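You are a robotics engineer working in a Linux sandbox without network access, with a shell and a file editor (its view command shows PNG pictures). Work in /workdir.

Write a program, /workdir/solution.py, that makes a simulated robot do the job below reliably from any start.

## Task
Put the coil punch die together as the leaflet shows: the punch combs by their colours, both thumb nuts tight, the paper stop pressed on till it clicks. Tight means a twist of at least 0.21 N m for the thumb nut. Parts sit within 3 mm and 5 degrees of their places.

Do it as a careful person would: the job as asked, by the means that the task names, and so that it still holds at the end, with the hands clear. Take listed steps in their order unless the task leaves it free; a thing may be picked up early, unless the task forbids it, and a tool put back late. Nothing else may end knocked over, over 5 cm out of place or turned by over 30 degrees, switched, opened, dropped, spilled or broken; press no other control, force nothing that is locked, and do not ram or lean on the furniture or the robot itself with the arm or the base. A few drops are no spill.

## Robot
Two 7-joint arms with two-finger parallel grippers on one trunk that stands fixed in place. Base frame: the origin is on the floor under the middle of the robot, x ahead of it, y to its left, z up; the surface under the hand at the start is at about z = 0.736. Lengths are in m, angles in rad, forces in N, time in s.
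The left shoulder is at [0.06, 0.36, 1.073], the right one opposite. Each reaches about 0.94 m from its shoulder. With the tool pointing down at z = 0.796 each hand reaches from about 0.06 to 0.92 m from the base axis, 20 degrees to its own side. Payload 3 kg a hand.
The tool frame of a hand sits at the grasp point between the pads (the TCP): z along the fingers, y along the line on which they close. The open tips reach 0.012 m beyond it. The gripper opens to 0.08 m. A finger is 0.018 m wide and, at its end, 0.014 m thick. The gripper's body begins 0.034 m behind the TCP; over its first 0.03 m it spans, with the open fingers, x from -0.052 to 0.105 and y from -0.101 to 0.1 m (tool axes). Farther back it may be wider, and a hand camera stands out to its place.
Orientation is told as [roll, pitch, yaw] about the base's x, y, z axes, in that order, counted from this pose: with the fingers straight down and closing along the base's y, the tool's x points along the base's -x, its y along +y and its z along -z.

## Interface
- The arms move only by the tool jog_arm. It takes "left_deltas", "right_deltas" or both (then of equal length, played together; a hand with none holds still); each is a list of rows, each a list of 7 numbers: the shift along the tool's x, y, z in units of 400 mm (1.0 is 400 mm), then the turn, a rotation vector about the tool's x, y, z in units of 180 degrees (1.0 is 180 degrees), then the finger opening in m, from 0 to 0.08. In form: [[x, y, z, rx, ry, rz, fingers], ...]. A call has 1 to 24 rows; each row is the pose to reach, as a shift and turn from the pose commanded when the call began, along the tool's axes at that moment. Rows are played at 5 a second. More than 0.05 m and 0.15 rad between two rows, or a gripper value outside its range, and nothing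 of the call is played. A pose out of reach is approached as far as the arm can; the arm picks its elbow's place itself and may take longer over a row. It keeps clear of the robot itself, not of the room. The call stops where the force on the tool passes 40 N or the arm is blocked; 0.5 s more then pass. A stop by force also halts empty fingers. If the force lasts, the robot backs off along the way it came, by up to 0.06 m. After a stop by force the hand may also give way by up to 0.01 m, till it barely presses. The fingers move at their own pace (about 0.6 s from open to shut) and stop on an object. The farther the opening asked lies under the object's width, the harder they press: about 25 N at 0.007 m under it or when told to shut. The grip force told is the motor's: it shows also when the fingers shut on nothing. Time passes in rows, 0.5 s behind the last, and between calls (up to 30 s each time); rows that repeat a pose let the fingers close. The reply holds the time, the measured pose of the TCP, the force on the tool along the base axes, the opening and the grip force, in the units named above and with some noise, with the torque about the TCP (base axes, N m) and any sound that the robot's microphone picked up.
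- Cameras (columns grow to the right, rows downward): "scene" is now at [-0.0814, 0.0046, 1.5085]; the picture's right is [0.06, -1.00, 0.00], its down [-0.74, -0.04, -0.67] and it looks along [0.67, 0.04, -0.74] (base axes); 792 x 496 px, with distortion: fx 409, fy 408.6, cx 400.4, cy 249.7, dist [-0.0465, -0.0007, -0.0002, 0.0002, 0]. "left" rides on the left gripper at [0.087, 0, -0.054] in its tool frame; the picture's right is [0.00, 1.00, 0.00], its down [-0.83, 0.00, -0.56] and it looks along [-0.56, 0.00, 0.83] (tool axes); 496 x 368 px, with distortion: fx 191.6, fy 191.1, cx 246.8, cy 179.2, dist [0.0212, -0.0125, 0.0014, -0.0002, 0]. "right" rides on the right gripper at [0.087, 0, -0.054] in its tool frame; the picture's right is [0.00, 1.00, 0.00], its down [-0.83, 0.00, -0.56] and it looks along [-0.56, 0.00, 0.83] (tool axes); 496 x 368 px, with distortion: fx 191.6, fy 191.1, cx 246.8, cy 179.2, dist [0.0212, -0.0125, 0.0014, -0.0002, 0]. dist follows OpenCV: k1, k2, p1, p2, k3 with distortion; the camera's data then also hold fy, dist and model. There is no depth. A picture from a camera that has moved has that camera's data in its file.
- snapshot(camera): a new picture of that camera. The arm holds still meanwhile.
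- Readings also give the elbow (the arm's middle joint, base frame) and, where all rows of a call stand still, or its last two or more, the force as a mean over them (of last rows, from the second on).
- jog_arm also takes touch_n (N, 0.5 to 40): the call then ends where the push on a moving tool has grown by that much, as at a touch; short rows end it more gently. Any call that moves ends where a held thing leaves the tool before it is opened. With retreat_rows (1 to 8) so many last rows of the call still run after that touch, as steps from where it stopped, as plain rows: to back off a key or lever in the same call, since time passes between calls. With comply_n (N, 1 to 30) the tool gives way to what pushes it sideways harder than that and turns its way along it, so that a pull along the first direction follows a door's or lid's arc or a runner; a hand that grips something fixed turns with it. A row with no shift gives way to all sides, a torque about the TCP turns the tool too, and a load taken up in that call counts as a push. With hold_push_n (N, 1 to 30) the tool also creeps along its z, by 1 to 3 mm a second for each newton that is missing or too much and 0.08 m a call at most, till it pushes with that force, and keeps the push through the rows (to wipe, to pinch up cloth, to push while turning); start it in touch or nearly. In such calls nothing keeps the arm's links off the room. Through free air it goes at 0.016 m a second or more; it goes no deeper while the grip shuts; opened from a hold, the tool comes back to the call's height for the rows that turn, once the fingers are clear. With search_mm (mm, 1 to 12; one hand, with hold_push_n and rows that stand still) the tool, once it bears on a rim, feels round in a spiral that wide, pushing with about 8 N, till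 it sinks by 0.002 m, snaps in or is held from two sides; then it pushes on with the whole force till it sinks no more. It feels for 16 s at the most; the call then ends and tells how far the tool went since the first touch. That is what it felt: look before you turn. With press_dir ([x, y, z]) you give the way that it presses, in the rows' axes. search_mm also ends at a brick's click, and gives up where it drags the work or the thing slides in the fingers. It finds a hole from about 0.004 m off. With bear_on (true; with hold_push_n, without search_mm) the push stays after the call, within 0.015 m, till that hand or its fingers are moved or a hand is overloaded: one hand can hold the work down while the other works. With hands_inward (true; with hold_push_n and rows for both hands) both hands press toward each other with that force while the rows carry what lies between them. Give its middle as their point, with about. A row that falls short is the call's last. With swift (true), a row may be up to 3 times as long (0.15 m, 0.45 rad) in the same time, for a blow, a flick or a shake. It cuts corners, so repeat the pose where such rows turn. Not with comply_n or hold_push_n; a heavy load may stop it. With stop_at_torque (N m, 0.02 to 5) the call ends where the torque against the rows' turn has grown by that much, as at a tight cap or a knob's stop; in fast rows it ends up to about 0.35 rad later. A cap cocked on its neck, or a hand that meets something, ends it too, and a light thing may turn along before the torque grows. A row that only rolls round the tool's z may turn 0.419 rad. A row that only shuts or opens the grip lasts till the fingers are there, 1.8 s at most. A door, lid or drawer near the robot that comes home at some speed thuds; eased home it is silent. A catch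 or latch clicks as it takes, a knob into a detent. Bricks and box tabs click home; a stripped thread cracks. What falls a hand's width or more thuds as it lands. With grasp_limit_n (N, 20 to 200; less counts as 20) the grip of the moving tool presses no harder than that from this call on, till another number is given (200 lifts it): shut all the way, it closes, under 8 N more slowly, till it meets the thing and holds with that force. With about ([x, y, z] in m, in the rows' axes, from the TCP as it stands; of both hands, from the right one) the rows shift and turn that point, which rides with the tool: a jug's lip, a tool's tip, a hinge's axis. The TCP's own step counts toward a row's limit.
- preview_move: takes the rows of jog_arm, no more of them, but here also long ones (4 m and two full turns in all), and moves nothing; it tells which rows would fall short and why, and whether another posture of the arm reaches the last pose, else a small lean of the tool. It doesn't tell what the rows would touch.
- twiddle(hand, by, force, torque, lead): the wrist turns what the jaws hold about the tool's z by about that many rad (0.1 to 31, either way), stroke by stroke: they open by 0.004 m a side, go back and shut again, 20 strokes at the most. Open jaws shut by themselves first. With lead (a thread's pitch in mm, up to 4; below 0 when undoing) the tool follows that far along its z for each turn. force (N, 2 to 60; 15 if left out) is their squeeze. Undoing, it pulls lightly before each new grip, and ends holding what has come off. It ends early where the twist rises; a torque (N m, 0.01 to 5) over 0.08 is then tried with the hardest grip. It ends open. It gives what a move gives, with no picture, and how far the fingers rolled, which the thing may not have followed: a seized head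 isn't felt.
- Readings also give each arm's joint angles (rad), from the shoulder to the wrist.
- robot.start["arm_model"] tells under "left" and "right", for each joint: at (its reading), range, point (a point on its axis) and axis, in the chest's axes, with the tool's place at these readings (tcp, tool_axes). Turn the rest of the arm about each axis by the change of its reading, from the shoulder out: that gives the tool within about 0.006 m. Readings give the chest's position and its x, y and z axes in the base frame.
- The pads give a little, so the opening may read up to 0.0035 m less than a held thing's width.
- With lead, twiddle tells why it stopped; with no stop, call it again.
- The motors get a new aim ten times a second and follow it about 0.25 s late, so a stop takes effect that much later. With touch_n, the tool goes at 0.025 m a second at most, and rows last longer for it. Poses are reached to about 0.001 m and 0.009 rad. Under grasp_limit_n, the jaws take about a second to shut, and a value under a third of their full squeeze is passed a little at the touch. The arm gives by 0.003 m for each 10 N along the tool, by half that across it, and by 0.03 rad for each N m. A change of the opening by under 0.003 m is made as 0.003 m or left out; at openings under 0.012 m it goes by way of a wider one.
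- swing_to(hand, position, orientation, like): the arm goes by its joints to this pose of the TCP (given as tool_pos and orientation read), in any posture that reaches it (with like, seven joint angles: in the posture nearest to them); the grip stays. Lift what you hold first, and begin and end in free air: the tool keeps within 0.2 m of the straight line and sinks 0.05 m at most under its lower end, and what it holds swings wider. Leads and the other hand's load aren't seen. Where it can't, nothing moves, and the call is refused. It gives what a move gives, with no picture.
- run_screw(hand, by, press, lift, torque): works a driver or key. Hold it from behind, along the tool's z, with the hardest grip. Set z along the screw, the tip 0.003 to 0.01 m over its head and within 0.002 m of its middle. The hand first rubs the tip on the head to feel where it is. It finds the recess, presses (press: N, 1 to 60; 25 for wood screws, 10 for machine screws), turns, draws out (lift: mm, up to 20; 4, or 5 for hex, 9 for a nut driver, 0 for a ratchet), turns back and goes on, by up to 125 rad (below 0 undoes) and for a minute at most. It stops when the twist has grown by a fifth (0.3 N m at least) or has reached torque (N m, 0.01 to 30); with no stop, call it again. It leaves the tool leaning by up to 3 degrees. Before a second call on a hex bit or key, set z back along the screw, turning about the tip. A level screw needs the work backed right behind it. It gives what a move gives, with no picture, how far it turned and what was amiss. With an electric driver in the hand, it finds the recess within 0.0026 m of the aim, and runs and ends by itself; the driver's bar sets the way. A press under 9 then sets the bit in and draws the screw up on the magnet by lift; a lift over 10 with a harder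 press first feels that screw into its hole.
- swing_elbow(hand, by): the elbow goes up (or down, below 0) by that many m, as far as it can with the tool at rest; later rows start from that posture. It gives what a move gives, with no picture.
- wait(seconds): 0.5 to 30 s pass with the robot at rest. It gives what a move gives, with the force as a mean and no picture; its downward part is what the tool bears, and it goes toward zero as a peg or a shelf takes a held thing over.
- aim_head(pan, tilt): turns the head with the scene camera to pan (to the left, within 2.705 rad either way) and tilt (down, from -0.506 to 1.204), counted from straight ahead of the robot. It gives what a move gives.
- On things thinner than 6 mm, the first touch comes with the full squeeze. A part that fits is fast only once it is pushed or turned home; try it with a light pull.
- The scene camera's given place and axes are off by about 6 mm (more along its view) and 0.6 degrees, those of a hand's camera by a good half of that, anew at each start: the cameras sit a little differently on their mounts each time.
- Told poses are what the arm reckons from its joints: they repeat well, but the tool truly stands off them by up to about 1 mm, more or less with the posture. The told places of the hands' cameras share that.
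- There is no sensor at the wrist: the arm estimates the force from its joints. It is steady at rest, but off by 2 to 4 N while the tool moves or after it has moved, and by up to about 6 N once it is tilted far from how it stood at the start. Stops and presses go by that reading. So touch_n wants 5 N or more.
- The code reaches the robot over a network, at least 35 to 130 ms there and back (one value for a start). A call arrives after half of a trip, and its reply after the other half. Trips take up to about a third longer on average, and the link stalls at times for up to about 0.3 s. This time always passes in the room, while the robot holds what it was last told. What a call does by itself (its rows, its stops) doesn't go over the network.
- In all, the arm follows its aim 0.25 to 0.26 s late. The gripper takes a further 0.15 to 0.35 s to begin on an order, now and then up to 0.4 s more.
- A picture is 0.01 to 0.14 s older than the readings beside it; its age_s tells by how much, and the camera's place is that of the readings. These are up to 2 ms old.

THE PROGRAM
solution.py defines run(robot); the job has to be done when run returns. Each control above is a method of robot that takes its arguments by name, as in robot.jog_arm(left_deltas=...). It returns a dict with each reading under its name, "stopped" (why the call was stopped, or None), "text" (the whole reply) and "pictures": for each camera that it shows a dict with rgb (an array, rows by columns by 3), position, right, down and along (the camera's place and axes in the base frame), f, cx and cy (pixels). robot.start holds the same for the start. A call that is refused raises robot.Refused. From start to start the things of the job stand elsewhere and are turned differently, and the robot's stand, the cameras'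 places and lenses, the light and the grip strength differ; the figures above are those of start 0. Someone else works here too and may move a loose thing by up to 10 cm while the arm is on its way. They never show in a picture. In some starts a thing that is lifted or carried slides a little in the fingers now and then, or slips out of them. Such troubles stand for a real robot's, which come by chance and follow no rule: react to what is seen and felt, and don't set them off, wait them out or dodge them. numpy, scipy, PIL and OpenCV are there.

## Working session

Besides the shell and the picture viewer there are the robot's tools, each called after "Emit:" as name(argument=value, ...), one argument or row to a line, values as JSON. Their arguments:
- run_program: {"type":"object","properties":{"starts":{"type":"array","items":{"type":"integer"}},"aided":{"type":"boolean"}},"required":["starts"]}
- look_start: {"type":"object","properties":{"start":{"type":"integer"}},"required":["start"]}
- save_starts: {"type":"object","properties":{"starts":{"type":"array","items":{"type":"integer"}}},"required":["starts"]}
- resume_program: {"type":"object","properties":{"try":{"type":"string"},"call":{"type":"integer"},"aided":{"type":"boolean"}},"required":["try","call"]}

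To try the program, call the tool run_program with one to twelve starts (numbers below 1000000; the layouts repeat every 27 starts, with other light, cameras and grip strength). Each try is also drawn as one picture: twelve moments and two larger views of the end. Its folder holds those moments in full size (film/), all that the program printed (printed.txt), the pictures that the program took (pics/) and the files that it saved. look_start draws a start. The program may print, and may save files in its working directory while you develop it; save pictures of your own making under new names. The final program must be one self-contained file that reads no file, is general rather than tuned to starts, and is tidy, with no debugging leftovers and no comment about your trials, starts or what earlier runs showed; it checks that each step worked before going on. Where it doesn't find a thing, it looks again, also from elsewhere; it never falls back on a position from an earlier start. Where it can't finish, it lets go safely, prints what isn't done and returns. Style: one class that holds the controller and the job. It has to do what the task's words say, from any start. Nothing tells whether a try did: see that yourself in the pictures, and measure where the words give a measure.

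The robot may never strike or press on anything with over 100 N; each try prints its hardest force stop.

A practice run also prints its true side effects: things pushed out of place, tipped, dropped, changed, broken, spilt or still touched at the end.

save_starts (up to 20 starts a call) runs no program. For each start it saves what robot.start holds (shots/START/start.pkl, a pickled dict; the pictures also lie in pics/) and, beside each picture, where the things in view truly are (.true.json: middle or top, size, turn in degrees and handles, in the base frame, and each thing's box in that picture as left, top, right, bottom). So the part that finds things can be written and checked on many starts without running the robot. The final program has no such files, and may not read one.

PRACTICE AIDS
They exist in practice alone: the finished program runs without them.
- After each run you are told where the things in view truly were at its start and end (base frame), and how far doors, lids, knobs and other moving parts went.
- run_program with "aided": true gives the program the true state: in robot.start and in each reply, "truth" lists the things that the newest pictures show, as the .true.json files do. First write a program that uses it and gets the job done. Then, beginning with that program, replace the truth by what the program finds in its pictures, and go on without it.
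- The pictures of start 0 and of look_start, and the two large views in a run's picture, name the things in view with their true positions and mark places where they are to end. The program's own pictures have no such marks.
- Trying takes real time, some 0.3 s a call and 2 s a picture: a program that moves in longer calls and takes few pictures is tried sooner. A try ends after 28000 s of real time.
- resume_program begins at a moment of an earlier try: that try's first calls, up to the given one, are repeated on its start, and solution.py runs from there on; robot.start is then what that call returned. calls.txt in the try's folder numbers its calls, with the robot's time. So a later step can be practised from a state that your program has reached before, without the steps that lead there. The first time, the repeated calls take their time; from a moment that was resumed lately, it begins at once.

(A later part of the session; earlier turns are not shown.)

```bash
cd /workdir && cat src/geo.py src/vis.py
```

```text
import itertools
from functools import partial
from types import SimpleNamespace as Record

import cv2
import numpy as np
from scipy.linalg import block_diag
from scipy.spatial.transform import Rotation

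X, Y, Z = np.eye(3)
MM = 0.001


# ---------------------------------------------------------------- geometry

def frame(p=(0, 0, 0), R=None):
    """A 4x4 pose from a place and a rotation matrix."""
    T = np.eye(4)
    T[:3, 3] = p
    if R is not None:
        T[:3, :3] = R
    return T


def turn(axis, angle=1.0):
    """A 4x4 pose that turns about an axis through the origin."""
    return frame(R=Rotation.from_rotvec(np.asarray(axis, float) * angle).as_matrix())


def inv(T):
    return frame(-T[:3, :3].T @ T[:3, 3], T[:3, :3].T)


def apply(T, P):
    return np.asarray(P) @ T[:3, :3].T + T[:3, 3]


def norm(v):
    return np.sqrt(np.einsum('...i,...i->...', v, v))


def unit(v):
    return v / np.maximum(norm(v), 1e-12)[..., None]


def rotvec(R):
    return Rotation.from_matrix(R).as_rotvec()


def rotation(R):
    """The true rotation matrix nearest to a rounded one."""
    return Rotation.from_matrix(R).as_matrix()


def nudged(T, step):
    """The pose shifted by step[:3] and turned about its own origin by step[3:], both in outer axes."""
    return frame(T[:3, 3] + step[:3], Rotation.from_rotvec(step[3:]).as_matrix() @ T[:3, :3])


def offset(A, B):
    """The step that takes pose A to pose B."""
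    return np.r_[B[:3, 3] - A[:3, 3], rotvec(B[:3, :3] @ A[:3, :3].T)]


def spokes(count, shift=0.0):
    """Level unit vectors all round."""
    angles = (np.arange(count) + shift) * 2 * np.pi / count
    return np.c_[np.cos(angles), np.sin(angles), 0 * angles]


def box(centre, size, T=np.eye(4)):
    """A solid block, given in mm. A row holds the rotation, the middle, the half sizes and 'is round'."""
    T = frame(np.array(centre) * MM) @ T
    return np.r_[T[:3, :3].ravel(), T[:3, 3], np.array(size) * MM / 2, 0]


def rod(centre, diameter, length):
    """A solid cylinder along z, given in mm."""
    return np.r_[box(centre, (diameter, diameter, length))[:-1], 1]


def placed(solids, T):
    out = np.array(solids, float).reshape(-1, 16)
    out[:, :9] = (T[:3, :3] @ out[:, :9].reshape(-1, 3, 3)).reshape(-1, 9)
    out[:, 9:12] = apply(T, out[:, 9:12])
    return out


def corners(solid):
    """The corners of a block, or points round the rims of a rod."""
    around = spokes(16) if solid[15] else np.array([[1, 1, 0], [1, -1, 0], [-1, 1, 0], [-1, -1, 0]])
    return (np.vstack([around + Z, around - Z]) * solid[12:15]) @ solid[:9].reshape(3, 3).T + solid[9:12]


def inside_axes(solids, P):
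    """The points in the axes of each solid: 3 x solids x points."""
    axes = solids[:, :9].reshape(-1, 3, 3).transpose(2, 0, 1)
    return axes @ P.T - (axes * solids[:, 9:12]).sum(-1, keepdims=True)


def distance(solids, P):
    """Signed distance from each solid to each point: solids x points."""
    L = inside_axes(solids, P)
    q = np.abs(L) - solids[:, 12:15].T[..., None]
    rounds = solids[:, 15] > 0
    q[0, rounds] = np.hypot(L[0, rounds], L[1, rounds]) - solids[rounds, 12:13]
    q[1, rounds] = -1
    return np.sqrt((np.maximum(q, 0) ** 2).sum(0)) + np.minimum(q.max(0), 0)


def first_hits(solids, eye, P, slack=0.0):
    """The share of the way from the eye to each point at which it enters a solid; infinite where it doesn't."""
    if not len(P):
        return np.zeros(0)
    line = P.mean(0) - eye
    along = np.clip((solids[:, 9:12] - eye) @ line / (line @ line), 0, 1)
    gap = norm(eye + along[:, None] * line - solids[:, 9:12])
    solids = solids[gap < norm(P - eye - line).max() + norm(solids[:, 12:15])]
    start = inside_axes(solids, eye[None])
    way = inside_axes(solids, P) - start + 1e-12
    half = np.maximum(solids[:, 12:15].T[..., None] - slack, 0.1 * MM)
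    t1, t2 = (-half - start) / way, (half - start) / way
    enter, leave = np.minimum(t1, t2), np.maximum(t1, t2)
    rounds = solids[:, 15] > 0
    a, d = start[:2, rounds], way[:2, rounds]
    dd, ad = (d * d).sum(0), (a * d).sum(0)
    root = ad ** 2 - dd * ((a * a).sum(0) - half[0, rounds] ** 2)
    root = np.where(root > 0, np.sqrt(np.abs(root)), -1.0)
    enter[0, rounds], leave[0, rounds] = (-ad - root) / dd, (-ad + root) / dd
    enter, leave = np.maximum(enter.max(0), 0), leave.min(0)
    return np.where(enter < leave, enter, np.inf).min(0, initial=np.inf)


def hidden(solids, P, eye, slack=0.25 * MM):
    """Which of the points lie behind one of the solids, seen from the eye."""
    return first_hits(solids, eye, P, slack) < 1


# ---------------------------------------------------------------- the table top as a map of heights

MAP_CORNER = np.array([0.25, -0.7])
MAP_CELLS = np.array([900, 1550])


def cells_of(P):
    """The index of the 1 mm map cell under each point."""
    ij = np.clip((P[..., :2] - MAP_CORNER) / MM + 0.5, 0, MAP_CELLS - 1).astype(np.int32)
    return ij[..., 0], ij[..., 1]


def height_map(solids, table):
    """The height of the topmost surface in each map cell."""
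    heights = np.full(MAP_CELLS, table, np.float32)
    for s in solids:
        (i0, i1), (j0, j1) = ((k.min(), k.max() + 1) for k in cells_of(corners(s)))
        P = np.stack(np.meshgrid(np.arange(i0, i1) * MM + MAP_CORNER[0], np.arange(j0, j1) * MM + MAP_CORNER[1],
                                 indexing='ij'), -1)
        P = np.c_[P.reshape(-1, 2), np.full(P.size // 2, s[11])]
        tops = s[11] + 100 * (1 - first_hits(s[None], s[9:12] + 100 * Z, P)).reshape(i1 - i0, j1 - j0)
        heights[i0:i1, j0:j1] = np.maximum(heights[i0:i1, j0:j1], tops)
    return heights


def widened(heights, radius):
    """The map with all that stands on it grown sideways by a radius in mm."""
    outline = cv2.MORPH_ELLIPSE if radius < 6 else cv2.MORPH_RECT
    return cv2.dilate(heights, cv2.getStructuringElement(outline, (2 * radius + 1,) * 2))


# ---------------------------------------------------------------- shapes and their edges
# An edge row holds: place, direction, the normals of its two faces, their widths, 'shows only as an outline',
# and how telling the point is for a first search.

def box_edges(half, spacing):
    rows = []
    for k, sa, sb in itertools.product(range(3), (-1, 1), (-1, 1)):
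        a, b, E = (k + 1) % 3, (k + 2) % 3, np.eye(3)
        span = half[k] - min(2 * MM, half[k] / 2)
        count = int(np.clip(2 * span / spacing + 1, 2, 40))
        rows += [np.r_[s * E[k] + sa * half[a] * E[a] + sb * half[b] * E[b], E[k], sa * E[a], sb * E[b],
                       2 * half[b], 2 * half[a], 0, count ** -0.7] for s in np.linspace(-span, span, count)]
    return np.array(rows)


def rod_edges(half, spacing):
    radius, count = half[0], 12 if half[0] < 3 * MM else 28
    sides = zip(spokes(count), spokes(count, -0.5), spokes(count, 0.5))
    heights = np.linspace(-1, 1, max(2, int(2 * half[2] / spacing))) * (half[2] - MM)
    rows = [np.r_[radius * out + h * Z, Z, before, after, 1, 1, 1, min(0.25, radius * 100)]
            for out, before, after in sides for h in heights]
    if radius > 2 * MM:
        rows += [np.r_[radius * out + k * half[2] * Z, np.cross(Z, out), k * Z, out, 2 * radius, 2 * half[2], 0, 0.2]
                 for out in spokes(int(2 * np.pi * radius / spacing)) for k in (-1, 1)]
    return np.array(rows)


def hole(centre, diameter, facing=1):
    """The edge rows of a bore's mouth, given in mm."""
    return np.array([np.r_[(centre + diameter / 2 * out) * MM, np.cross(Z, out), facing * Z, facing * Z, 1, 1, 0,
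                           0.2 if diameter > 5 else 1e-4] for out in spokes(max(8, int(diameter * 2)))])


def stroke(start, end, spacing, facing=Z):
    """The edge rows of a straight line on a face, given in mm."""
    start, end = np.array(start, float), np.array(end, float)
    count = int(norm(end - start) / spacing) + 1
    return np.array([np.r_[(start + (k + 0.5) / count * (end - start)) * MM, unit(end - start), facing, facing,
                           1, 1, 0, 0.05] for k in range(count)])


def placed_edges(edges, T):
    out = np.array(edges)
    out[:, :12] = (out[:, :12].reshape(-1, 4, 3) @ T[:3, :3].T).reshape(-1, 12)
    out[:, :3] += T[:3, 3]
    return out


def shape(solids, marks=(), spacing=2.0, unseen=(), **more):
    """A rigid thing: its solids and the edges to be looked for. Unseen solids block views and hands only."""
    edges = []
    for s in solids:
        rows = rod_edges(s[12:15], min(spacing, 2.5) * MM) if s[15] else box_edges(s[12:15], spacing * MM)
        edges.append(placed_edges(rows, frame(s[9:12], s[:9].reshape(3, 3))))
    every, edges = np.array([*solids, *unseen]), np.vstack([*edges, *marks])
    edges = edges[distance(every, edges[:, :3] + 0.3 * MM * (edges[:, 6:9] + edges[:, 9:12])).min(0) > -0.25 * MM]
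    hull = np.vstack([corners(s) for s in every])
    order = np.argsort(np.random.default_rng(0).exponential(1 / edges[:, 15]))
    return Record(solids=every, edges=edges[order], hull=hull, radius=norm(hull).max(), **more)


def joined(base, parts):
    """A thing and the parts that sit on it as one thing."""
    members = [(t.form, inv(base.T) @ t.T) for t in (base, *parts)]
    form = Record(**vars(base.form))
    form.solids = np.vstack([placed(f.solids, T) for f, T in members])
    form.edges = np.vstack([placed_edges(f.edges, T) for f, T in members])
    return Record(form=form, T=base.T)


def facing_eye(edges, eyes):
    """For eyes in a shape's axes: how squarely each edge's two faces are seen, and whether the edge shows."""
    facing = np.stack([eyes @ n.T - (n * edges[:, :3]).sum(1) for n in (edges[:, 6:9], edges[:, 9:12])], -1)
    facing /= norm(eyes)[:, None, None]
    return facing, np.where(edges[:, 14] > 0, facing[..., 0] * facing[..., 1] < 0, np.maximum(*facing.T).T > 0.05)


def seen_edges(form, T, view, others):
    """The edge points of a shape at pose T that this view can show, in the shape's axes, and their trust."""
    eye = view.T[:3, 3]
    own_eye = apply(inv(T), eye)
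    facing, shows = (a[0] for a in facing_eye(form.edges, own_eye[None]))
    width = facing * form.edges[:, 12:14] * view.focal / norm(own_eye)
    trust = np.where(((width > 0.4) & (width < 3)).any(1) & (form.edges[:, 14] == 0), 0.25, 1.0)
    world = apply(T, form.edges[:, :3])
    shows[shows] = in_picture(view, *project(view, world[shows]))
    shows[shows] = ~hidden(view.robot, world[shows], eye, -1.5 * MM)
    shows[shows] = ~hidden(np.vstack([placed(form.solids, T), others]), world[shows], eye)
    return form.edges[shows, :3], form.edges[shows, 3:6], trust[shows]


# ---------------------------------------------------------------- pictures

def project(view, P):
    """Pixels of base-frame points, and the points in the camera's axes."""
    C = (P - view.T[:3, 3]) @ view.T[:3, :3]
    return C[..., :2] / np.maximum(C[..., 2:], 1e-3) * view.focal + view.centre, C


def rays(view, uv):
    return unit(np.concatenate([(uv - view.centre) / view.focal, np.ones_like(uv[..., :1])], -1) @ view.T[:3, :3].T)


def in_picture(view, uv, C, border=5):
    within = (uv > border) & (uv < view.size - 1 - border)
    return (C[..., 2] > 0.02) & within[..., 0] & within[..., 1]


def sample(image, uv, how=cv2.INTER_LINEAR):
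    """The image's values at any array of pixels; zero outside it."""
    count = uv.size // 2
    width = 64 if count < 100000 else 4096
    grid = np.zeros((count // width + 1, width, 2), np.float32)
    grid.reshape(-1, 2)[:count] = uv.reshape(-1, 2)
    out = cv2.remap(image, grid, None, how)
    return out.reshape((-1,) + image.shape[2:])[:count].reshape(uv.shape[:-1] + image.shape[2:])


def edge_normals(view, P, D):
    """Pixels of edge points, the edges' normals there, and how the pixels' shift along them follows the points."""
    uv, C = project(view, P)
    xy, d = C[..., :2] / C[..., 2:], D @ view.T[:3, :3]
    along = unit(d[..., :2] - xy * d[..., 2:])
    n = np.stack([-along[..., 1], along[..., 0]], -1)
    slope = np.concatenate([n, -(n * xy).sum(-1, keepdims=True)], -1) * view.focal / C[..., 2:]
    return uv, n, slope @ view.T[:3, :3].T


def find_edges(view, uv, n, reach):
    """How far along its normal the picture's edge lies from each pixel, and how clear that edge is (0 to 1)."""
    steps = np.arange(-reach - 1, reach + 1.01, 0.5)
    line = uv[:, None] + steps[:, None] * n[:, None]
    gx, gy = sample(view.gx, line, cv2.INTER_CUBIC), sample(view.gy, line, cv2.INTER_CUBIC)
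    nx, ny = n[:, :1, None], n[:, 1:, None]
    change, aslant = norm(gx * nx + gy * ny), norm(gx * ny - gy * nx)
    strength = (np.maximum(change - aslant, 0) * sample(view.gain, line))[:, 1:-1]
    before, mid, after = change[:, :-2], change[:, 1:-1], change[:, 2:]
    worth = np.sqrt(strength) * ((mid >= before) & (mid > after)) * np.exp(-0.5 * (steps[1:-1] / reach) ** 2)
    rows, best = np.arange(len(uv)), worth.argmax(1)
    before, mid, after, strength = (a[rows, best] for a in (before, mid, after, strength))
    shift = steps[1:-1][best] + 0.25 * np.clip((after - before) / np.maximum(2 * mid - before - after, 1e-9), -1, 1)
    return shift, (worth[rows, best] > 0) * strength ** 2 / (strength ** 2 + 9)


def pixel_grid(view, step):
    return np.stack(np.meshgrid(*[np.arange((step - 1) / 2, k, step) for k in view.size]), -1)


def make_view(picture, camera, robot):
    """A picture made ready for measuring; robot holds the solids of the arms as they stood."""
    rgb = picture['rgb'].astype(np.float32) / 255
    told = frame(picture['position'], rotation(np.array([picture[k] for k in ('right', 'down', 'along')]).T))
    view = Record(camera=camera, focal=float(picture['f']), centre=np.array([picture['cx'], picture['cy']]),
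                  size=np.array(rgb.shape[1::-1]), told=told, T=told @ camera.error, robot=robot, maps={})
    lens, ideal = (np.array([[view.focal, 0, picture['cx']], [0, fy, picture['cy']], [0, 0, 1]])
                   for fy in (picture.get('fy', view.focal), view.focal))
    grid = cv2.initUndistortRectifyMap(lens, np.array(picture.get('dist', np.zeros(5)), float), None, ideal,
                                       tuple(view.size), cv2.CV_32FC1)
    rgb = np.clip(cv2.remap(rgb, *grid, cv2.INTER_CUBIC, borderMode=cv2.BORDER_REPLICATE), 0.005, None)
    uv, eye = pixel_grid(view, 4), view.T[:3, 3]
    covered = hidden(robot, eye + rays(view, uv).reshape(-1, 3), eye, -1.5 * MM).reshape(uv.shape[:2])
    view.clear = 1 - cv2.resize(np.float32(covered), tuple(view.size))
    if camera.name == 'scene':
        white = 0.75 * np.median(rgb[rgb.min(-1) >= np.percentile(rgb.min(-1), 85)], 0)
    else:
        hand = rgb[cv2.erode(1 - view.clear, np.ones((15, 15))) > 0.9]
        white = np.median(hand[hand.min(-1) >= np.median(hand.min(-1))], 0)
    light = cv2.GaussianBlur((rgb / white) ** 2.2, (0, 0), 0.6)
    view.rgb = light ** (1 / 2.2)
    view.gx, view.gy = (cv2.Sobel(light, cv2.CV_32F, k, 1 - k, ksize=3) / 8 for k in (1, 0))
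    view.gain = (norm(light) + 0.03) ** -0.55
    view.gain /= np.median(norm(view.gx) * view.gain)
    return view


def grain(view, blur):
    """A map of the picture's edges: their direction as a doubled angle (two channels), and where it is clear."""
    if blur not in view.maps:
        xx, yy, xy = ((a * b).sum(-1) * view.gain ** 2 for a, b in ((view.gx, view.gx), (view.gy, view.gy),
                                                                     (view.gx, view.gy)))
        power = xx + yy
        scale = view.clear / (np.sqrt(power * cv2.dilate(power, np.ones((5, 5)))) + 25)
        view.maps[blur] = np.dstack([cv2.GaussianBlur(a * scale, (0, 0), blur) * (1 + blur / 2)
                                     for a in (xx - yy, 2 * xy)] + [view.clear])
    return view.maps[blur]


# ---------------------------------------------------------------- fitting shapes to pictures

def belief(T, shift, tilt, spin=None, axes=np.eye(3)):
    """An expected pose with its weight, from how far it may be shifted (mm) and turned (rad) along the axes."""
    spread = np.r_[np.ones(3) * shift * MM, np.ones(3) * tilt if spin is None else [tilt, tilt, spin]]
    both = np.kron(np.eye(2), axes)
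    return T, both @ np.diag(spread ** -2.0) @ both.T


def solids_of(things):
    return np.vstack([placed(t.form.solids, t.T) for t in things] + [np.zeros((0, 16))])


def adjust(things, beliefs, views, others=(), reaches=((5, 4, 3), (2, 2, 1.5)), sway=None, cameras=()):
    """Moves the things till their edges lie on the pictures' edges, as far as the beliefs about them allow.

    sway tells for each view by how many mm it may be out of its place; the cameras' mounts are fitted as well.
    """
    sway = np.zeros(len(views)) if sway is None else np.ones(len(views)) * sway
    swayed = np.zeros((len(views), 6))
    first_view, first_camera = 6 * len(things), 6 * (len(things) + len(views))
    size = first_camera + 6 * len(cameras)
    for group in reaches:
        around = [solids_of([o for o in (*things, *others) if o is not t]) for t in things]
        sights = [(i, j, *seen_edges(t.form, t.T, v, around[i])) for i, t in enumerate(things)
                  for j, v in enumerate(views)]
        for reach in group:
            pulls = [(offset(t.T, T), weight) for t, (T, weight) in zip(things, beliefs)]
            pulls += [(-now, belief(None, s + 1e-3, (s + 1e-3) * 0.003)[1]) for now, s in zip(swayed, sway)]
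            pulls += [(offset(c.error, np.eye(4)), belief(None, 6, 0.01)[1]) for c in cameras]
            held, blocks = block_diag(*[weight for _, weight in pulls]), []
            for i, j, P, D, trust in sights:
                if len(P):
                    T, view = things[i].T, views[j]
                    P = apply(T, P)
                    uv, n, slope = edge_normals(view, P, D @ T[:3, :3].T)
                    shift, clear = find_edges(view, uv, n, reach)
                    of_view = -np.c_[slope, np.cross(P - view.T[:3, 3], slope)]
                    J, at = [slope, np.cross(P - T[:3, 3], slope), of_view], [6 * i, first_view + 6 * j]
                    for k, camera in enumerate(cameras):
                        if camera is view.camera:
                            J.append(of_view @ np.kron(np.eye(2), view.told[:3, :3]))
                            at.append(first_camera + 6 * k)
                    blocks.append((np.hstack(J), (np.array(at)[:, None] + np.arange(6)).ravel(), shift,
                                   clear * trust * 2 / np.sqrt(1 + len(P) / 100)))
            step = np.zeros(size)
            for width in (reach, 0.4 * reach, 0.25 * reach):
                H, g = held.copy(), held @ np.concatenate([way for way, _ in pulls])
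                for J, at, shift, weight in blocks:
                    weighted = J.T * (weight / (1 + ((shift - J @ step[at]) / width) ** 2) ** 2)
                    H[np.ix_(at, at)] += weighted @ J
                    g[at] += weighted @ shift
                step = np.linalg.solve(H, g)
            step = step.reshape(-1, 6)
            for t, move in zip(things, step):
                t.T = nudged(t.T, move)
            for camera, move in zip(cameras, step[first_camera // 6:]):
                camera.error = nudged(camera.error, move)
            swayed += step[len(things):len(things) + len(views)]
            for view, move, s in zip(views, swayed, sway):
                if s or cameras:
                    view.T = nudged(view.told @ view.camera.error, move)


def edge_agreement(form, T, views, others):
    """The share of a shape's visible edges that the pictures show, and how many edge points were in view."""
    hits = count = 0
    for view in views:
        P, D, trust = seen_edges(form, T, view, others)
        if len(P):
            shift, clear = find_edges(view, *edge_normals(view, apply(T, P), D @ T[:3, :3].T)[:2], 1.5)
            hits += (trust * clear * np.exp(-0.5 * (shift / 0.6) ** 2)).sum()
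            count += trust.sum()
    return hits / (count + 5), count


def sweep(form, turns, places, views, blur, points=60):
    """How well a shape's edges suit the pictures, for each of its turns (poses) at each of the places."""
    hits, count = np.zeros((2, len(places), len(turns)), np.float32)
    for view in views:
        eyes = np.einsum('nji,nj->ni', turns[:, :3, :3], view.T[:3, 3] - places.mean(0) - turns[:, :3, 3])
        shows = facing_eye(form.edges, eyes)[1]
        shows[:, 0] |= ~shows.any(1)
        which, row = np.nonzero(shows & (shows.cumsum(1) <= points))
        P, D = (np.einsum('nij,nj->ni', turns[which, :3, :3], form.edges[row, k:k + 3]) for k in (0, 3))
        P += turns[which, :3, 3]
        n = edge_normals(view, P + places.mean(0), D)[1]
        doubled = np.float32([n[:, 0] ** 2 - n[:, 1] ** 2, 2 * n[:, 0] * n[:, 1]])
        starts = np.searchsorted(which, np.arange(len(turns)))
        lens = np.array([[view.focal, 0, view.centre[0]], [0, view.focal, view.centre[1]], [0, 0, 1]]) @ view.T[:3, :3].T
        A, B = np.float32(lens @ P.T), np.float32((places - view.T[:3, 3]) @ lens.T)
        chunk = max(1, 200000 // len(P))
        for k in range(0, len(places), chunk):
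            u, v, w = A[:, None] + B[k:k + chunk].T[:, :, None]
            w = np.maximum(w, 1e-3)
            found = sample(grain(view, blur), np.stack([u / w, v / w], -1), cv2.INTER_NEAREST)
            hits[k:k + chunk] += np.add.reduceat(found[..., 0] * doubled[0] + found[..., 1] * doubled[1], starts, 1)
            count[k:k + chunk] += np.add.reduceat(found[..., 2], starts, 1)
    return hits / (count + points / 2)
```

```bash
cd /workdir && cat src/kin.py devrun.py devsol.py lg sm; cat tmp/e1.py
```

```text
# ---------------------------------------------------------------- the robot's own shape

DOWN = frame(R=np.diag([-1.0, 1.0, -1.0]))
LENS = frame([0.087, 0, -0.054], Rotation.from_matrix([[0, -0.827, -0.562], [1, 0, 0], [0, -0.562, 0.827]]).as_matrix())
PALM = np.array([box((0, 0, -44), (40, 204, 20)), box((0, 0, -82), (52, 204, 56)), box((-40, 0, -61), (25, 35, 37))])
CAMERA_BODY = np.array([box((90, 0, -64), (27, 28, 27), turn(Y, -0.6)), box((55, 0, -81), (56, 12, 12), turn(Y, -0.35))])
TRUNK = box((-110, 0, 1100), (200, 200, 1000))
WRIST = np.array([rod((0, 0, -190), 92, 160), box((0, -60, -133), (50, 64, 46))])


def finger_solids(opening):
    inner = opening / MM / 2
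    return np.array([solid for s in (-1, 1) for solid in (
        box((0, s * (inner + 7), 3), (18, 14, 18)), box((0, s * (inner + 14), -11), (19, 11, 26), turn(X, s * 0.5)),
        box((0, s * (inner + 19), -27), (21, 14, 16)))])


def surface_points(solids, spacing):
    """Points that cover the surfaces of the solids, edges and corners included."""
    out = []
    for s in solids:
        half = s[12:15]
        G = np.stack(np.meshgrid(*[np.linspace(-h, h, int(np.ceil(2 * h / spacing)) + 1) for h in half]), -1)
        G = G[(np.abs(G) > half - 1e-9).any(-1)]
        if s[15]:
            G[:, :2] *= (np.abs(G[:, :2]).max(1) / np.maximum(norm(G[:, :2]), 1e-9))[:, None]
        out.append(G @ s[:9].reshape(3, 3).T + s[9:12])
    out = np.vstack(out)
    return out[distance(np.asarray(solids), out).min(0) > -0.5 * MM]


BODY_POINTS = np.vstack([surface_points(PALM[:1], 8 * MM), surface_points(np.vstack([PALM[1:], WRIST]), 16 * MM),
                         surface_points(np.vstack([PALM[2:], CAMERA_BODY]), 8 * MM)])
FINGER_POINTS = surface_points(finger_solids(0.02), 4.7 * MM)


def finger_points(opening):
    return FINGER_POINTS + np.sign(FINGER_POINTS[:, 1:2]) * Y * (opening - 0.02) / 2


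def make_arm(model, chest):
    """One arm's joint axes and tool pose in the base frame, at the model's readings."""
    axes = unit(np.array(model['axis']) @ chest[:3, :3].T)
    points = apply(chest, model['point'])
    cross = np.array([np.cross(np.eye(3), a) for a in axes])
    tool = chest @ frame(model['tcp'], Rotation.from_matrix(np.array(model['tool_axes']).T).as_matrix())
    low, high = np.array(model['range']).T + [[0.15, 0.1, 0.15, 0.35, 0.15, 0.12, 0.15], [-0.12] * 7]
    return Record(at=np.array(model['at']), axes=axes, points=points, cross=cross, tool=tool, low=low, high=high)


def forward(arm, q):
    """For rows of joint angles: the tool poses, and the joints' points and axes."""
    T = np.tile(np.eye(4), (len(q), 1, 1))
    points, axes = np.empty((2, len(q), 7, 3))
    for j in range(7):
        points[:, j], axes[:, j] = T[:, :3, :3] @ arm.points[j] + T[:, :3, 3], T[:, :3, :3] @ arm.axes[j]
        angle = (q[:, j] - arm.at[j])[:, None, None]
        T[:, :3, :3] = T[:, :3, :3] @ (np.eye(3) + np.sin(angle) * arm.cross[j]
                                       + (1 - np.cos(angle)) * (arm.cross[j] @ arm.cross[j]))
        T[:, :3, 3] = points[:, j] - T[:, :3, :3] @ arm.points[j]
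    return T @ arm.tool, points, axes


EASY_JOINTS = np.array([0.0, 0.3, 0.0, 1.8, 0.0, 0.9, -0.8])
JOINT_UNEASE = np.array([0.25, 0.1, 0.7, 0.0, 0.25, 0.1, 0.08])


def inverse(arm, goals, q, easing=0.5, rounds=36):
    """Joint angles that reach the goal poses, found from the rows q, and whether they do."""
    q = np.array(q, float)
    low, high = arm.low, arm.high
    for k in range(rounds):
        T, points, axes = forward(arm, q)
        miss = np.c_[goals[:, :3, 3] - T[:, :3, 3], 0.3 * rotvec(goals[:, :3, :3] @ T[:, :3, :3].transpose(0, 2, 1))]
        if k == rounds - 1 or (k > 2 and not easing and np.abs(miss).max() < 1e-4):
            break
        J = np.concatenate([np.cross(axes, T[:, None, :3, 3] - points), 0.3 * axes], -1)
        wish = easing * (k < rounds - 8) * JOINT_UNEASE * (EASY_JOINTS - q)
        J *= np.where((q <= low) | (q >= high), 0.15, 1.0)[..., None] if k % 3 else 1.0
        rest = miss - (wish[:, None] @ J)[:, 0]
        step = wish + (J @ np.linalg.solve(J.transpose(0, 2, 1) @ J + 1e-4 * np.eye(6), rest[..., None]))[..., 0]
        q = np.clip(q + step * np.minimum(1, 0.5 / (np.abs(step).max(1, keepdims=True) + 1e-9)), low, high)
    return q, norm(miss) < 0.7 * MM


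def unease(arm, q):
    """How awkward postures are: far from an easy one, or near the joints' ends."""
    room = np.minimum(q - arm.low, arm.high - q)
    return (JOINT_UNEASE * (q - EASY_JOINTS) ** 2).sum(-1) + (np.maximum(0.3 - room, 0) ** 2).sum(-1) * 8


LINK_RADII = np.array([0.085] * 3 + [0.08] + [0.07] * 4 + [0.065, 0.06, 0.055])


def link_balls(arm, q):
    """Middles of balls that cover the arm from the upper arm to the wrist: postures x balls x 3."""
    T, points, _ = forward(arm, q)
    shoulder, elbow, wrist = points[:, 1], points[:, 3], points[:, 5]
    flange = T[:, :3, 3] - 0.207 * T[:, :3, 2]
    return np.stack([shoulder + s * (elbow - shoulder) for s in (0.4, 0.7, 1.0)]
                    + [elbow + s * (wrist - elbow) for s in (0.2, 0.4, 0.6, 0.8, 1.0)]
                    + [(wrist + flange) / 2, flange, flange + 0.04 * T[:, :3, 2]], 1)


def between(a, b, diameter):
    """A solid cylinder from one point to another."""
    R = Rotation.align_vectors([unit(b - a)], [Z])[0].as_matrix()
    return placed(rod((0, 0, 0), diameter, norm(b - a) / MM), frame((a + b) / 2, R))[0]


def arm_solids(arm, q, T, opening):
    """The solids of an arm and its hand that can come in a camera's way."""
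    joints = forward(arm, q[None])[1][0]
    links = [between(joints[1], joints[3], 150), between(joints[3], joints[5], 130),
             between(joints[5], apply(T, -0.207 * Z), 110)]
    return np.vstack([links, placed(np.vstack([finger_solids(opening), PALM, WRIST]), T)])
exec(open('/workdir/dev.py').read())
import traceback,copy
class Counting:
    """numbers the robot's calls, keeps the last reply"""
    def __init__(s,robot,log): s.r=robot; s.n=0; s.start=robot.start; s.Refused=robot.Refused; s.last=robot.start; s.log=log; s.t=robot.start['time_s']
    def __getattr__(s,name):
        f=getattr(s.r,name)
        def call(**kw):
            s.n+=1
            try: r=f(**kw)
            except s.r.Refused as e: s.log('REFUSED',name,str(e)[:200]); raise
            s.last=r; s.t=r.get('time_s',s.t)
            if name in('twiddle',) or r.get('stopped') or 'search_mm' in kw or 'microphone' in r['text'] or 'sound' in r['text'].lower():
                st=r.get('stopped') or ''
                x=' / '.join(l for l in r['text'].split('\n') if not l.startswith(('left_','right_','chest','time_s','head')) and 'joints allow' not in l and 'as much as was asked' not in l)
                if x or 'as much as was asked' not in st: s.log('  <%s>'%name,'' if 'as much as was asked' in st or st in x else st,x[:400])
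            return r
        return call
def mmdeg(o): return '%s %s'%((o[:3]*1000).round(1),np.degrees(o[3:]).round(1))
def statekey(r): return '/workdir/states/%.0f_%s.pkl'%(r['time_s'],'_'.join('%.0f'%(a*100) for a in (*r['left_tool_pos'],*r['right_tool_pos'])))
class Dev(DieAssembler):
    def __init__(s,robot):
        s.file=open('log.txt','w'); s.k=0; s.t0=time.process_time()
        r=Counting(robot,s.log); s.resumed=robot.start['time_s']>0
        if not s.resumed: DieAssembler.__init__(s,r)
        else:
            v=lambda f:np.array([float(a) for a in os.path.basename(f)[:-4].split('_')])
            f=min(glob.glob('/workdir/states/*.pkl'),key=lambda f:(np.abs(v(f)-v(statekey(robot.start))).sum(),-os.path.getmtime(f)))
            s.__dict__.update(thaw(f)); s.robot=r; s.holds={}; r.n=s.calls; s.resumed=True
            s.chores=[partial(getattr(s,n),*a) for n,a in s.chores]
    def log(s,*a): print('%4d %5.0f %4.0f'%(s.robot.n,s.robot.t,time.process_time()-s.t0) if hasattr(s,'robot') else '',*a,file=s.file,flush=True)
    def save(s):
        r=s.read(s.robot.wait(seconds=.5)); s.calls=s.robot.n
        d={k:v for k,v in s.__dict__.items() if k not in('robot','file','holds','t0','last_sight')}
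        d['chores']=[(getattr(c,'func',c).__name__,getattr(c,'args',())) for c in s.chores]
        freeze(d,statekey(r)); freeze(d,'state_%d.pkl'%s.calls)
    def survey(s):
        if not s.resumed: DieAssembler.survey(s)
    def bring_within_reach(s):
        if not s.seated: s.save(); DieAssembler.bring_within_reach(s)
    def advance(s,p): s.save(); DieAssembler.advance(s,p)
    def hunt(s,form,point): s.save(); s.log('HUNT',form.kind,point); DieAssembler.hunt(s,form,point)
    def confirm(s,t,p):
        DieAssembler.confirm(s,t,p)
    def assemble(s):
        try: DieAssembler.assemble(s); s.log('END',[p.name for st in STEPS for p in s.empty(st)])
        except Exception: s.log('CRASH',traceback.format_exc()[-900:])
    def snap(s,camera):
        v=DieAssembler.snap(s,camera); s.k+=1; v.k=s.k
        freeze(dict(picture=s.robot.last['pictures'][camera.name],camera=camera,robot=v.robot,known=s.known(),hands=s.hands,truth=s.robot.last.get('truth'),table=s.table,region=s.region),'v%03d.pkl'%s.k)
        return v
    def note(s,what,*a):
        if what in('pick','load','die','seat'):
            t,v,b=a[:3]; o=offset(b,t.T); R=(v.told@inv(LENS))[:3,:3] if what=='load' else s.shoe.T[:3,:3]
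            s.log(' ',what,'v%d'%v.k,mmdeg(np.r_[o[:3]@R,o[3:]@R]),'r%.2f'%t.rating,*['%.2f'%x for x in a[3:]])
            cv2.imwrite('n%03d_%s.jpg'%(v.k,what),draw(v,[(t.form,t.T)],size=480,pad=25,others=solids_of([o for o in s.known(t) if o.form is not t.form])))
        elif what=='down':
            h,aim,st=a; s.log('   down',((h.T-aim)[:3,3]@s.shoe.T[:3,:3]*1000).round(1),'F%.0f'%h.force[2],'w%.1f'%(h.opening*1000),'STOP' if st else '')
        elif what=='plan':
            t,p=a; st=p.station
            s.log('PLAN',t.form.kind,t.form.colour,p.hand.name,'>','seat' if st.place else 'slot' if st.base else 'spot %s z%.0f'%(st.T[:2,3].round(2),st.T[2,2]),'c%.1f/%.1f w%.0f lean %.0f>%.0f drop %.0f'%(p.cost,p.total,p.width*1000,*[np.degrees(np.arccos(min(1,-T[2,2])))*np.sign(T[2,0]) for T in(p.take,p.leave)],p.drop*1000))
        elif what=='found':
            f,found,views=a; s.log(' found',f.kind,f.colour,'v%d-%d'%(min(v.k for v in views),max(v.k for v in views)) if views else 'NO VIEWS',*['%s %.2f'%((t.T[:3,3]-s.table*Z).round(3),t.rating) for t in found[:3] if t.rating>.2])
        elif what=='step': pass
        else: s.log(what,*a)
exec(open('/workdir/devrun.py').read())
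def run(robot):
    Dev(robot).assemble()
#!/bin/bash
# usage: lg [run] ; prints the log compactly
d=${1:-$(ls -d /workdir/runs/* | tail -1)}; [ -d "$d" ] || d=$(ls -d /workdir/runs/$1 /workdir/runs/$1* 2>/dev/null| head -1)
sed -E 's/  */ /g; s/\[ /[/g; s/ \]/]/g; s/the (left|right) tool went since the first touch://; s/stopped in row [0-9]+ \((left|right) hand\)://; s/; the commanded pose is now the measured one/ (M)/' $d/log.txt
#!/bin/bash
# usage: sm NNN ; summary of all tries of a run
for d in /workdir/runs/$1*; do echo "== $(basename $d) plans $(grep -c PLAN $d/log.txt)"; /workdir/lg $d | grep -E -A0 'SETBACK|HUNT|NOT SEATED|END|REFUSED|SLIDE|DRAG' | grep -v '^--' | cut -c1-170 | head -${2:-12}; grep -A14 CRASH $d/log.txt | tail -7; done
exec(open('/workdir/devrun.py').read())
def revive(run,k=None):
    ks=sorted(int(f.split('_')[-1][:-4]) for f in glob.glob(f'/workdir/runs/{run}/state_*.pkl')); k=ks[-1] if k is None else max([a for a in ks if a<=k] or ks[:1])
    d=DieAssembler.__new__(DieAssembler); d.__dict__.update(thaw(f'/workdir/runs/{run}/state_{k}.pkl')); d.holds={}; d.note=lambda *a:None
    d.cams={c.name:c for c in [d.head]+[h.camera for h in d.hands]}; d.views=lambda a,b:[vload(run,k,d.cams).view for k in range(a,b+1)]; return d
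def tell(d,t): print(t.form.kind,t.form.colour,(t.T[:3,3]-d.table*Z).round(3),'z',t.T[:3,2].round(2),'x',t.T[:3,0].round(2),'r%.2f'%getattr(t,'rating',-1))
def hmap(d,c,r=130,k=2):
    g=d.ground(); i,j=cells_of(c); h=np.pad(g.heights-d.table,r)[i:i+2*r,j:j+2*r]
    return cv2.resize(cv2.applyColorMap(np.uint8(np.clip(h/.05,0,1)*255),cv2.COLORMAP_TURBO)[::-1,::-1],None,fx=k,fy=k,interpolation=0)
```

```bash
cd /workdir && cat dev.py sub.py ov; echo ----; cat tmp/k2.py; echo ----; cat tmp/p6.py; echo; ls runs; ls tmp | head -80; nproc; free -g
```

```text
import pickle,glob,json,sys,os,time
for f in ('geo','vis','kin','parts','find','plan','job'):
    if os.path.exists(f'/workdir/src/{f}.py'): exec(compile(open(f'/workdir/src/{f}.py').read(),f'/workdir/src/{f}.py','exec'))
np.set_printoptions(precision=3,suppress=True,linewidth=180)
cv2.setNumThreads(1)
sys.path.insert(0,'/workdir')
from mont import mont
NONE=np.zeros((0,16))
def at(x,y,z,yaw): return frame(np.array([x,y,z])*MM)@turn(Z,np.radians(yaw))
def rundir(s): return '%03d_start%d'%(11+s//9,s)
def load(s,n): return pickle.load(open(f'/workdir/runs/{rundir(s)}/snap_{n}.pkl','rb'))
def truth(s): return load(s,'scene')['truth']
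def layout(s):
    d=[t for t in truth(s) if t['name']=='die plate'][0]
    return frame([*d['centre'][:2],d['centre'][2]-.027])@turn(Z,np.radians(d['yaw']+90))
def dataset(s,errors=None):
    st=pickle.load(open(f'/workdir/shots/{s}/start.pkl','rb'))
    chest=frame(st['chest position'],np.array(st['chest axes']).T)
    arms={n:make_arm(st['arm_model'][n],chest) for n in('left','right')}
    cams={n:Record(name=n,error=np.eye(4) if errors is None else errors[n]) for n in('left','right','scene')}
    out={}
    for n in ['r%d'%i for i in range(7)]+['l%d'%i for i in range(6)]+['scene']:
        if not os.path.exists(f'/workdir/runs/{rundir(s)}/snap_{n}.pkl'): continue
        r=load(s,n); cam,p=list(r['pictures'].items())[0]; S=r.get('state')
        rob=NONE if S is None else np.vstack([arm_solids(arms[h],np.array(S[h+'_joint angles']),frame(S[h+'_tool_pos'],Rotation.from_euler('xyz',S[h+'_orientation']).as_matrix())@DOWN,S[h+'_width']) for h in arms])
        out[n]=make_view(p,cams[cam],rob)
    return out,cams
def pic(v): return np.clip(v.rgb[...,::-1]*165,0,255).astype(np.uint8)
def draw(v,items,k=4,pad=12,flip=True,others=NONE,size=None):
    pts=[project(v,apply(T,seen_edges(form,T,v,others)[0]))[0] for form,T in items]
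    pts=np.vstack(pts)
    if not len(pts): return np.zeros((10,10,3),np.uint8)
    lo=np.maximum(pts.min(0)-pad,0).astype(int); hi=(pts.max(0)+pad).astype(int)
    c=np.ascontiguousarray(pic(v)[lo[1]:hi[1],lo[0]:hi[0]])
    if size: k=size/max(c.shape[:2])
    im=cv2.resize(c,None,fx=k,fy=k,interpolation=cv2.INTER_CUBIC)
    for q in np.round((pts-lo+.5)*k-.5).astype(int):
        im[max(q[1],0):q[1]+2,max(q[0],0):q[0]+2]=(255,0,255)
    return im[::-1,::-1].copy() if flip and v.camera.name!='scene' else im
def ortho(v,T,ur,vr,res,grid=10):
    u=np.arange(ur[0],ur[1],res); w=np.arange(vr[1],vr[0],-res)
    P=apply(T,np.stack([*np.meshgrid(u,w),np.zeros((len(w),len(u)))],-1)*MM)
    im=np.ascontiguousarray(sample(np.ascontiguousarray(pic(v)),project(v,P)[0],cv2.INTER_CUBIC))
    if grid:
        for k in range(int(np.ceil(ur[0]/grid)),int(ur[1]/grid)+1):
            c=int(round((k*grid-ur[0])/res))
            if c<im.shape[1]: im[::5,c]=(0,255,255); k%2 or cv2.putText(im,str(k*grid),(c+1,10),0,.35,(0,0,255))
        for k in range(int(np.ceil(vr[0]/grid)),int(vr[1]/grid)+1):
            c=int(round((vr[1]-k*grid)/res))
            if c<im.shape[0]: im[c,::5]=(0,255,255); k%2 or cv2.putText(im,str(k*grid),(0,c-1),0,.35,(0,0,255))
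    return im
def pfit(build,x0,sets,reaches=(3,2,2,1.5,1.5)):
    """build(x)->form ; sets: list of (T,views,others); fits the dims x with all poses free"""
    from scipy.spatial import cKDTree
    x=dict(x0); keys=list(x); Ts=[s[0] for s in sets]
    for reach in reaches:
        f=build(x); alt=[build({**x,k:x[k]+1e-3}) for k in keys]; n=len(keys)
        dP=[]
        for a in alt:
            dd,j=cKDTree(a.edges[:,:9]).query(f.edges[:,:9]); dP.append((a.edges[j,:3]-f.edges[:,:3])/1e-3*(dd<1e-4)[:,None])
        tree=cKDTree(f.edges[:,:6]); rows=[]
        for i,(_,views,others) in enumerate(sets):
            T=Ts[i]
            for v in views:
                P,D,W=seen_edges(f,T,v,others)
                if not len(P): continue
                j=tree.query(np.c_[P,D])[1]; Pw=apply(T,P); uv,nn,g=edge_normals(v,Pw,D@T[:3,:3].T); s,c=find_edges(v,uv,nn,reach)
                J=np.zeros((len(P),n+6*len(sets))); J[:,:n]=np.array([((d[j]@T[:3,:3].T)*g).sum(1) for d in dP]).T
                J[:,n+6*i:n+6*i+6]=np.c_[g*MM,np.cross(Pw-T[:3,3],g)*.01]; rows.append((J,s,c*W))
        A,b,w=(np.concatenate(r) for r in zip(*rows)); d=np.zeros(A.shape[1])
        for it in range(4):
            ww=w/(1+((b-A@d)/(reach*.3 if it else reach))**2)**2
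            d=np.linalg.solve(A.T@(A*ww[:,None])+.3*np.eye(A.shape[1]),A.T@(ww*b))
        for k,dk in zip(keys,d): x[k]+=dk
        Ts=[nudged(T,d[n+6*i:n+6*i+6]*[MM,MM,MM,.01,.01,.01]) for i,T in enumerate(Ts)]
    print('n',len(b),'med|r|',np.median(np.abs((b-A@d)[w>.5])).round(3),{k:round(float(x[k]),2) for k in keys})
    return x,Ts
FORM={'chip pan':PAN,'die plate':DIE_PLATE,'guide plate':GUIDE_PLATE,'top bar':TOP_BAR,'spacer ring':RING,'pillar sleeve':SLEEVE,'thumb nut':NUT}
def formof(t): return FORM.get(t['name']) or COMBS[{41:'blue',43:'yellow',45:'red'}[round(t['size'][2]*1000)]]
def labels():
    L={**pickle.load(open('/workdir/tmp/lab0.pkl','rb')),**pickle.load(open('/workdir/tmp/lab1.pkl','rb'))}
    return {s:[Record(name=n,form=FORM.get(n) or COMBS[c],T=T,a=a) for n,c,T,a in l] for s,l in L.items()}
ALL=[SHOE,LEAFLET,BOARD,RACK,DIE_PLATE,GUIDE_PLATE,TOP_BAR,PAN,*COMBS.values(),SLEEVE,RING,STOP,NUT]
def form(k,c): return [f for f in ALL if f.kind==k and f.colour==c][0]
def dets(s): return [Record(form=form(k,c),T=T,rating=r) for k,c,T,r in pickle.load(open(f'/workdir/tmp/det{s}.pkl','rb'))]
def _shared(): return ALL+[p for st in STEPS for p in st]
def freeze(x,path):
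    sh={id(f):i for i,f in enumerate(_shared())}
    with open(path,'wb') as f:
        p=pickle.Pickler(f); p.persistent_id=lambda o:sh.get(id(o)); p.dump(x)
def thaw(path):
    with open(path,'rb') as f:
        u=pickle.Unpickler(f); u.persistent_load=lambda i:_shared()[i]; return u.load()
def vload(run,k,cams=None):
    d=Record(**thaw(f'/workdir/runs/{run}/v%03d.pkl'%k)); d.view=make_view(d.picture,cams[d.camera.name] if cams else d.camera,d.robot); return d
def sub(p,*pairs):
    p='/workdir/'+p; s=open(p).read()
    for a,b in pairs:
        assert s.count(a)==1,(p,s.count(a),a)
        s=s.replace(a,b)
    open(p,'w').write(s)
def between(p,a,b,new):
    p='/workdir/'+p; s=open(p).read(); i=s.index(a); j=s.index(b,i+1) if b else len(s)
    open(p,'w').write(s[:i]+new+s[j:])
#!/usr/bin/env python
# usage: ov cols size run:k,k,k run:k ... ; montage of overlay pictures -> tmp/m.png
import sys,glob,cv2
sys.path.insert(0,'/workdir')
from mont import mont
ims=[]; S=int(sys.argv[2])
for a in sys.argv[3:]:
    r,ks=a.split(':')
    for k in ks.split(','):
        for f in sorted(glob.glob('/workdir/runs/%s/n%03d_%s*.jpg'%(r,int(k.rstrip('lpds')),k[-1] if k[-1].isalpha() else ''))):
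            i=cv2.imread(f); i=cv2.resize(i,None,fx=S/max(i.shape[:2]),fy=S/max(i.shape[:2]),interpolation=cv2.INTER_AREA); cv2.putText(i,k,(2,14),0,.5,(0,255,255)); ims.append(i)
mont(ims,int(sys.argv[1]),'/workdir/tmp/m.png')
----
exec(open('/workdir/tmp/e1.py').read())
HOLDS={}
def hard():
    for s,D,t in thaw('/workdir/tmp/hard.pkl'):
        d=DieAssembler.__new__(DieAssembler); d.__dict__.update(D); d.holds=HOLDS; d.chores=[]; d.note=lambda *a:None; yield s,d,t
if sys.argv[0].endswith('k2.py'):
  for s,d,t in hard():
    print(s,end=' '); tell(d,t); g=d.ground(t); H=d.holds_for(t.form); line=''
    rad=unit((t.T[:3,3]-min((h.arm.points[1] for h in d.hands),key=lambda p:norm(p-t.T[:3,3])))*[1,1,0]); tan=np.cross(Z,rad)
    for yaw,roll in [(0,0),(15,0),(-15,0),(30,0),(-30,0),(45,0),(-45,0),(0,-10),(0,-20),(0,10)]:
        T=nudged(t.T,np.r_[0,0,0,np.radians(yaw*Z+roll*tan)])
        o=hold_options(d.hands,g,t.form,H,T,(4+18*abs(np.sin(np.radians(yaw+roll))))*MM,0,.2); p=best_transfer(d.hands,H,o,o)
        line+=' %d/%d:%s'%(yaw,roll,'%.1f w%.0f'%(p.cost,p.width*1000) if p else '-')
    print('   ',line)
----
__name__='x'; exec(open('/workdir/tmp/p1.py').read())
def mock(s):
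    hands,fix,parts,z=world(s); d=DieAssembler.__new__(DieAssembler); V=list(dataset(s,big[s]['E'])[0].values())
    for t in parts: t.inspected=True; t.rating=1
    d.__dict__.update(hands=hands,table=z,shoe=fix[0],fixtures=[fix[3],fix[1],fix[2]],loose=parts,seated=[],holds={(f.kind,f.colour):H[id(f)] for f in ALL[4:]},mishaps=[],chores=[])
    grid,bare=bare_table(V,[fix[0],fix[3]],z,WORKSPACE); d.region=table_outline(grid,bare)
    filled = cv2.morphologyEx(np.uint8(bare), cv2.MORPH_CLOSE, np.ones((11, 11))); d.bare = grid[cv2.erode(filled, np.ones((9, 9))) > 0]
    d.line=''
    def transfer(t,p):
        st=p.station; t.T=pose_of(st); t.rating=1
        if st.place: d.forget(t); d.seated.append(Record(form=t.form,T=t.T,place=st.place))
        if not st.place or p.cost>2.5: d.line+=' %s%s>%s %.1f/%.1f w%.0f'%(t.form.kind[:2],p.hand.name[0].upper(),'seat' if st.place else 'slot' if st.base else 'spot',p.cost,p.total,p.width*1000)
    def note(*a): d.line+=' %s'%(a,)
    d.transfer=transfer; d.grasp=lambda t,p:None; d.haul=lambda p:None; d.note=note
    return d
if sys.argv[0].endswith('p6.py'):
  S=[int(a) for a in sys.argv[2:]] or range(27)
  for s in S[int(sys.argv[1])::2]:
    d=mock(s); t0=time.time()
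    if not d.workable(frame(3*MM*X)@d.shoe.T):
        tow=d.plan_tow(); d.line+=' TOW %s'%(tow and (tow[0].leave-tow[0].take)[:2,3],)
        if tow: d.shoe.T=tow[1]
    t1=time.time()
    for places in STEPS:
        for _ in range(15):
            if not d.empty(places): break
            try: d.advance(d.empty(places))
            except RuntimeError as e:
                d.line+=' [%s: %s]'%([p.name for p in d.empty(places)],str(e)[:12]); break
        else: d.line+=' LOOP'
    print(s,'%.0f+%.0fs'%(t1-t0,time.time()-t1),d.line,flush=True)

003_start5
004_start0
005_start0
006_start0
007_start0
008_start0
009_start0
010_start0
011_start0
011_start1
011_start2
011_start3
011_start4
011_start5
011_start6
011_start7
011_start8
012_start10
012_start11
012_start12
012_start13
012_start14
012_start15
012_start16
012_start17
012_start9
013_start18
013_start19
013_start20
013_start21
013_start22
013_start23
013_start24
013_start25
013_start26
014_start7
015_start7
016_start7
017_start7
018_start7
019_start23
019_start7
020_start0
020_start20
020_start25
020_start3
020_start9
021_start0
022_start28
022_start31
022_start32
022_start35
022_start36
022_start37
023_start6
E_left.pkl
E_right.pkl
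a.png
a.py
a1.py
a2.py
a3.py
a4.py
a5.py
b.png
b.py
bare.pkl
big.pkl
board.pkl
c1.py
c2.py
c3.py
col.pkl
d1.py
d2.py
d3.py
d4.py
d5.py
d6.py
d7.py
d8.py
det0.pkl
det1.pkl
det10.pkl
det11.pkl
det12.pkl
det13.pkl
det14.pkl
det15.pkl
det16.pkl
det17.pkl
det18.pkl
det19.pkl
det2.pkl
det20.pkl
det21.pkl
det22.pkl
det23.pkl
det24.pkl
det25.pkl
det26.pkl
det3.pkl
det4.pkl
det5.pkl
det6.pkl
det7.pkl
det8.pkl
det9.pkl
e1.py
e2.py
ed.py
hard.pkl
k1.py
k2.py
l0.png
l1.png
l2.png
lab0.pkl
lab1.pkl
m.png
m1.py
m2.py
m3.py
m4.py
m5.py
m6.py
m7.py
m8.py
mem.log
o0
o0.txt
o1
o1.txt
p1.py
p2.py
2
               total        used        free      shared  buff/cache   available
Mem:               3           0           3           0           0           3
Swap:              0           0           0
```

```bash
cd /workdir && export OMP_NUM_THREADS=1 && ./lg 022_start28 | head -40 | cut -c1-170; ./lg 022_start31 | sed -n 14,30p | cut -c1-150
```

```text
 7 9 1 found shoe green v1-1 [0.728 0.127 0.001] 0.57
 38 48 1 shoe [-0.004 -0.004 -0.012] 0.6247785963076916
 38 48 2 found leaflet white v1-7 [0.896 0.109 -0.] 0.78
 91 125 8 found leaflet white v1-19 [0.895 0.109 0.] 0.80
 91 125 13 found plate slate v1-19 [0.556 0.395 0.028] 0.87
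 91 125 14 found plate gold v1-19 [0.635 0.405 0.029] 0.78
 91 125 16 found plate steel v1-19 [0.714 0.415 0.029] 0.84
 91 125 20 found pan orange v1-19 [0.553 0.135 0.008] 0.57
 91 125 32 found comb blue v1-19 [0.772 -0.099 0.048] 0.78 [0.742 -0.032 0.018] 0.50
 91 125 35 found comb yellow v1-19 [0.784 -0.195 0.048] 0.66 [0.817 -0.139 0.019] 0.56
 91 125 38 found comb red v1-19 [0.749 -0.299 0.036] 0.62
 91 125 41 found sleeve black v1-19 [0.539 -0.105 0.011] 0.81 [0.823 -0.088 0.011] 0.69
 91 125 43 found ring gold v1-19 [0.642 -0.068 0.013] 0.69 [0.604 -0.13 0.019] 0.57
 91 125 57 found stop white v1-19 [0.64 -0.322 0.011] 0.54 [0.909 -0.072 0.016] 0.43 [0.957 0.201 0.139] 0.33
 91 125 64 found nut steel v1-19 [0.677 -0.239 0.02] 0.77 [0.703 -0.327 0.01] 0.69 [1.061 0.728 0.013] 0.28
 104 188 84 found pan orange v20-22 [0.554 0.136 0.008] 0.68
 105 189 85 SETBACK no hand can take hold of the part
 106 191 85 SETBACK no hand can take hold of the part
 107 192 85 SETBACK no hand can take hold of the part
 108 194 86 SETBACK no hand can take hold of the part
 109 195 86 SETBACK no hand can take hold of the part
 110 197 87 SETBACK no hand can take hold of the part
 111 198 87 SETBACK no hand can take hold of the part
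 114 204 87 END ['chip pan', 'die plate', 'spacer ring', 'spacer ring', 'guide plate', 'blue comb', 'yellow comb', 'red comb', 'yellow comb', 'blue comb', 'sleeve', 'slee
 85 123 40 found stop white v1-19 [0.594 -0.232 0.021] 0.68
 85 123 42 found nut steel v1-19 [0.653 -0.212 0.019] 0.78 [0.573 -0.088 0.019] 0.75
 87 177 65 PLAN pan orange left > seat c1.8/1.8 w26 lean 25>25 drop 0
 95 190 65 pick v20 [-0.2 -0.4 -0.3] [0.5 0.7 -0.2] r0.79
 98 196 65 down [0.5 0.2 0.1] F2 w50.0 
 104 202 65 load v22 [0.3 -0.2 0.1] [-0.1 -0.2 0.1] r0.57 0.08 0.08 0.57 0.57
 109 210 65 load v23 [-0.5 -0.1 -0.] [0. -0.7 -0.1] r0.56 0.05 0.08 0.56 0.57
 109 210 65 die v23 [-0.1 0.2 -0.1] [0. 0. 0.] r0.58 151.75
 111 215 65 down [0.6 0.2 0.4] F1 w25.2 
 112 217 65 down [0.4 -0. 0.2] F1 w25.2 
 117 223 65 seat v24 [0.3 0. -1.5] [-0. 0.2 -0.] r0.73
 118 224 66 PLAN plate slate left > seat c1.1/1.1 w36 lean 20>20 drop 0
 124 233 66 pick v25 [0. 0. 0.] [0.5 -0.2 0.] r0.87
 127 238 66 down [0. 0.2 -0.2] F2 w59.9 
 133 244 66 load v27 [-0.3 -0.1 0.2] [0. -0.1 -0.1] r0.77 0.05 0.05 0.77 0.77
 138 250 67 load v28 [-0.1 -0.1 -0.3] [0. -0.1 -0.] r0.75 0.12 0.13 0.75 0.76
 138 250 67 die v28 [0. 0. 0.] [-0. 0. 0.] r0.80 32.00
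```

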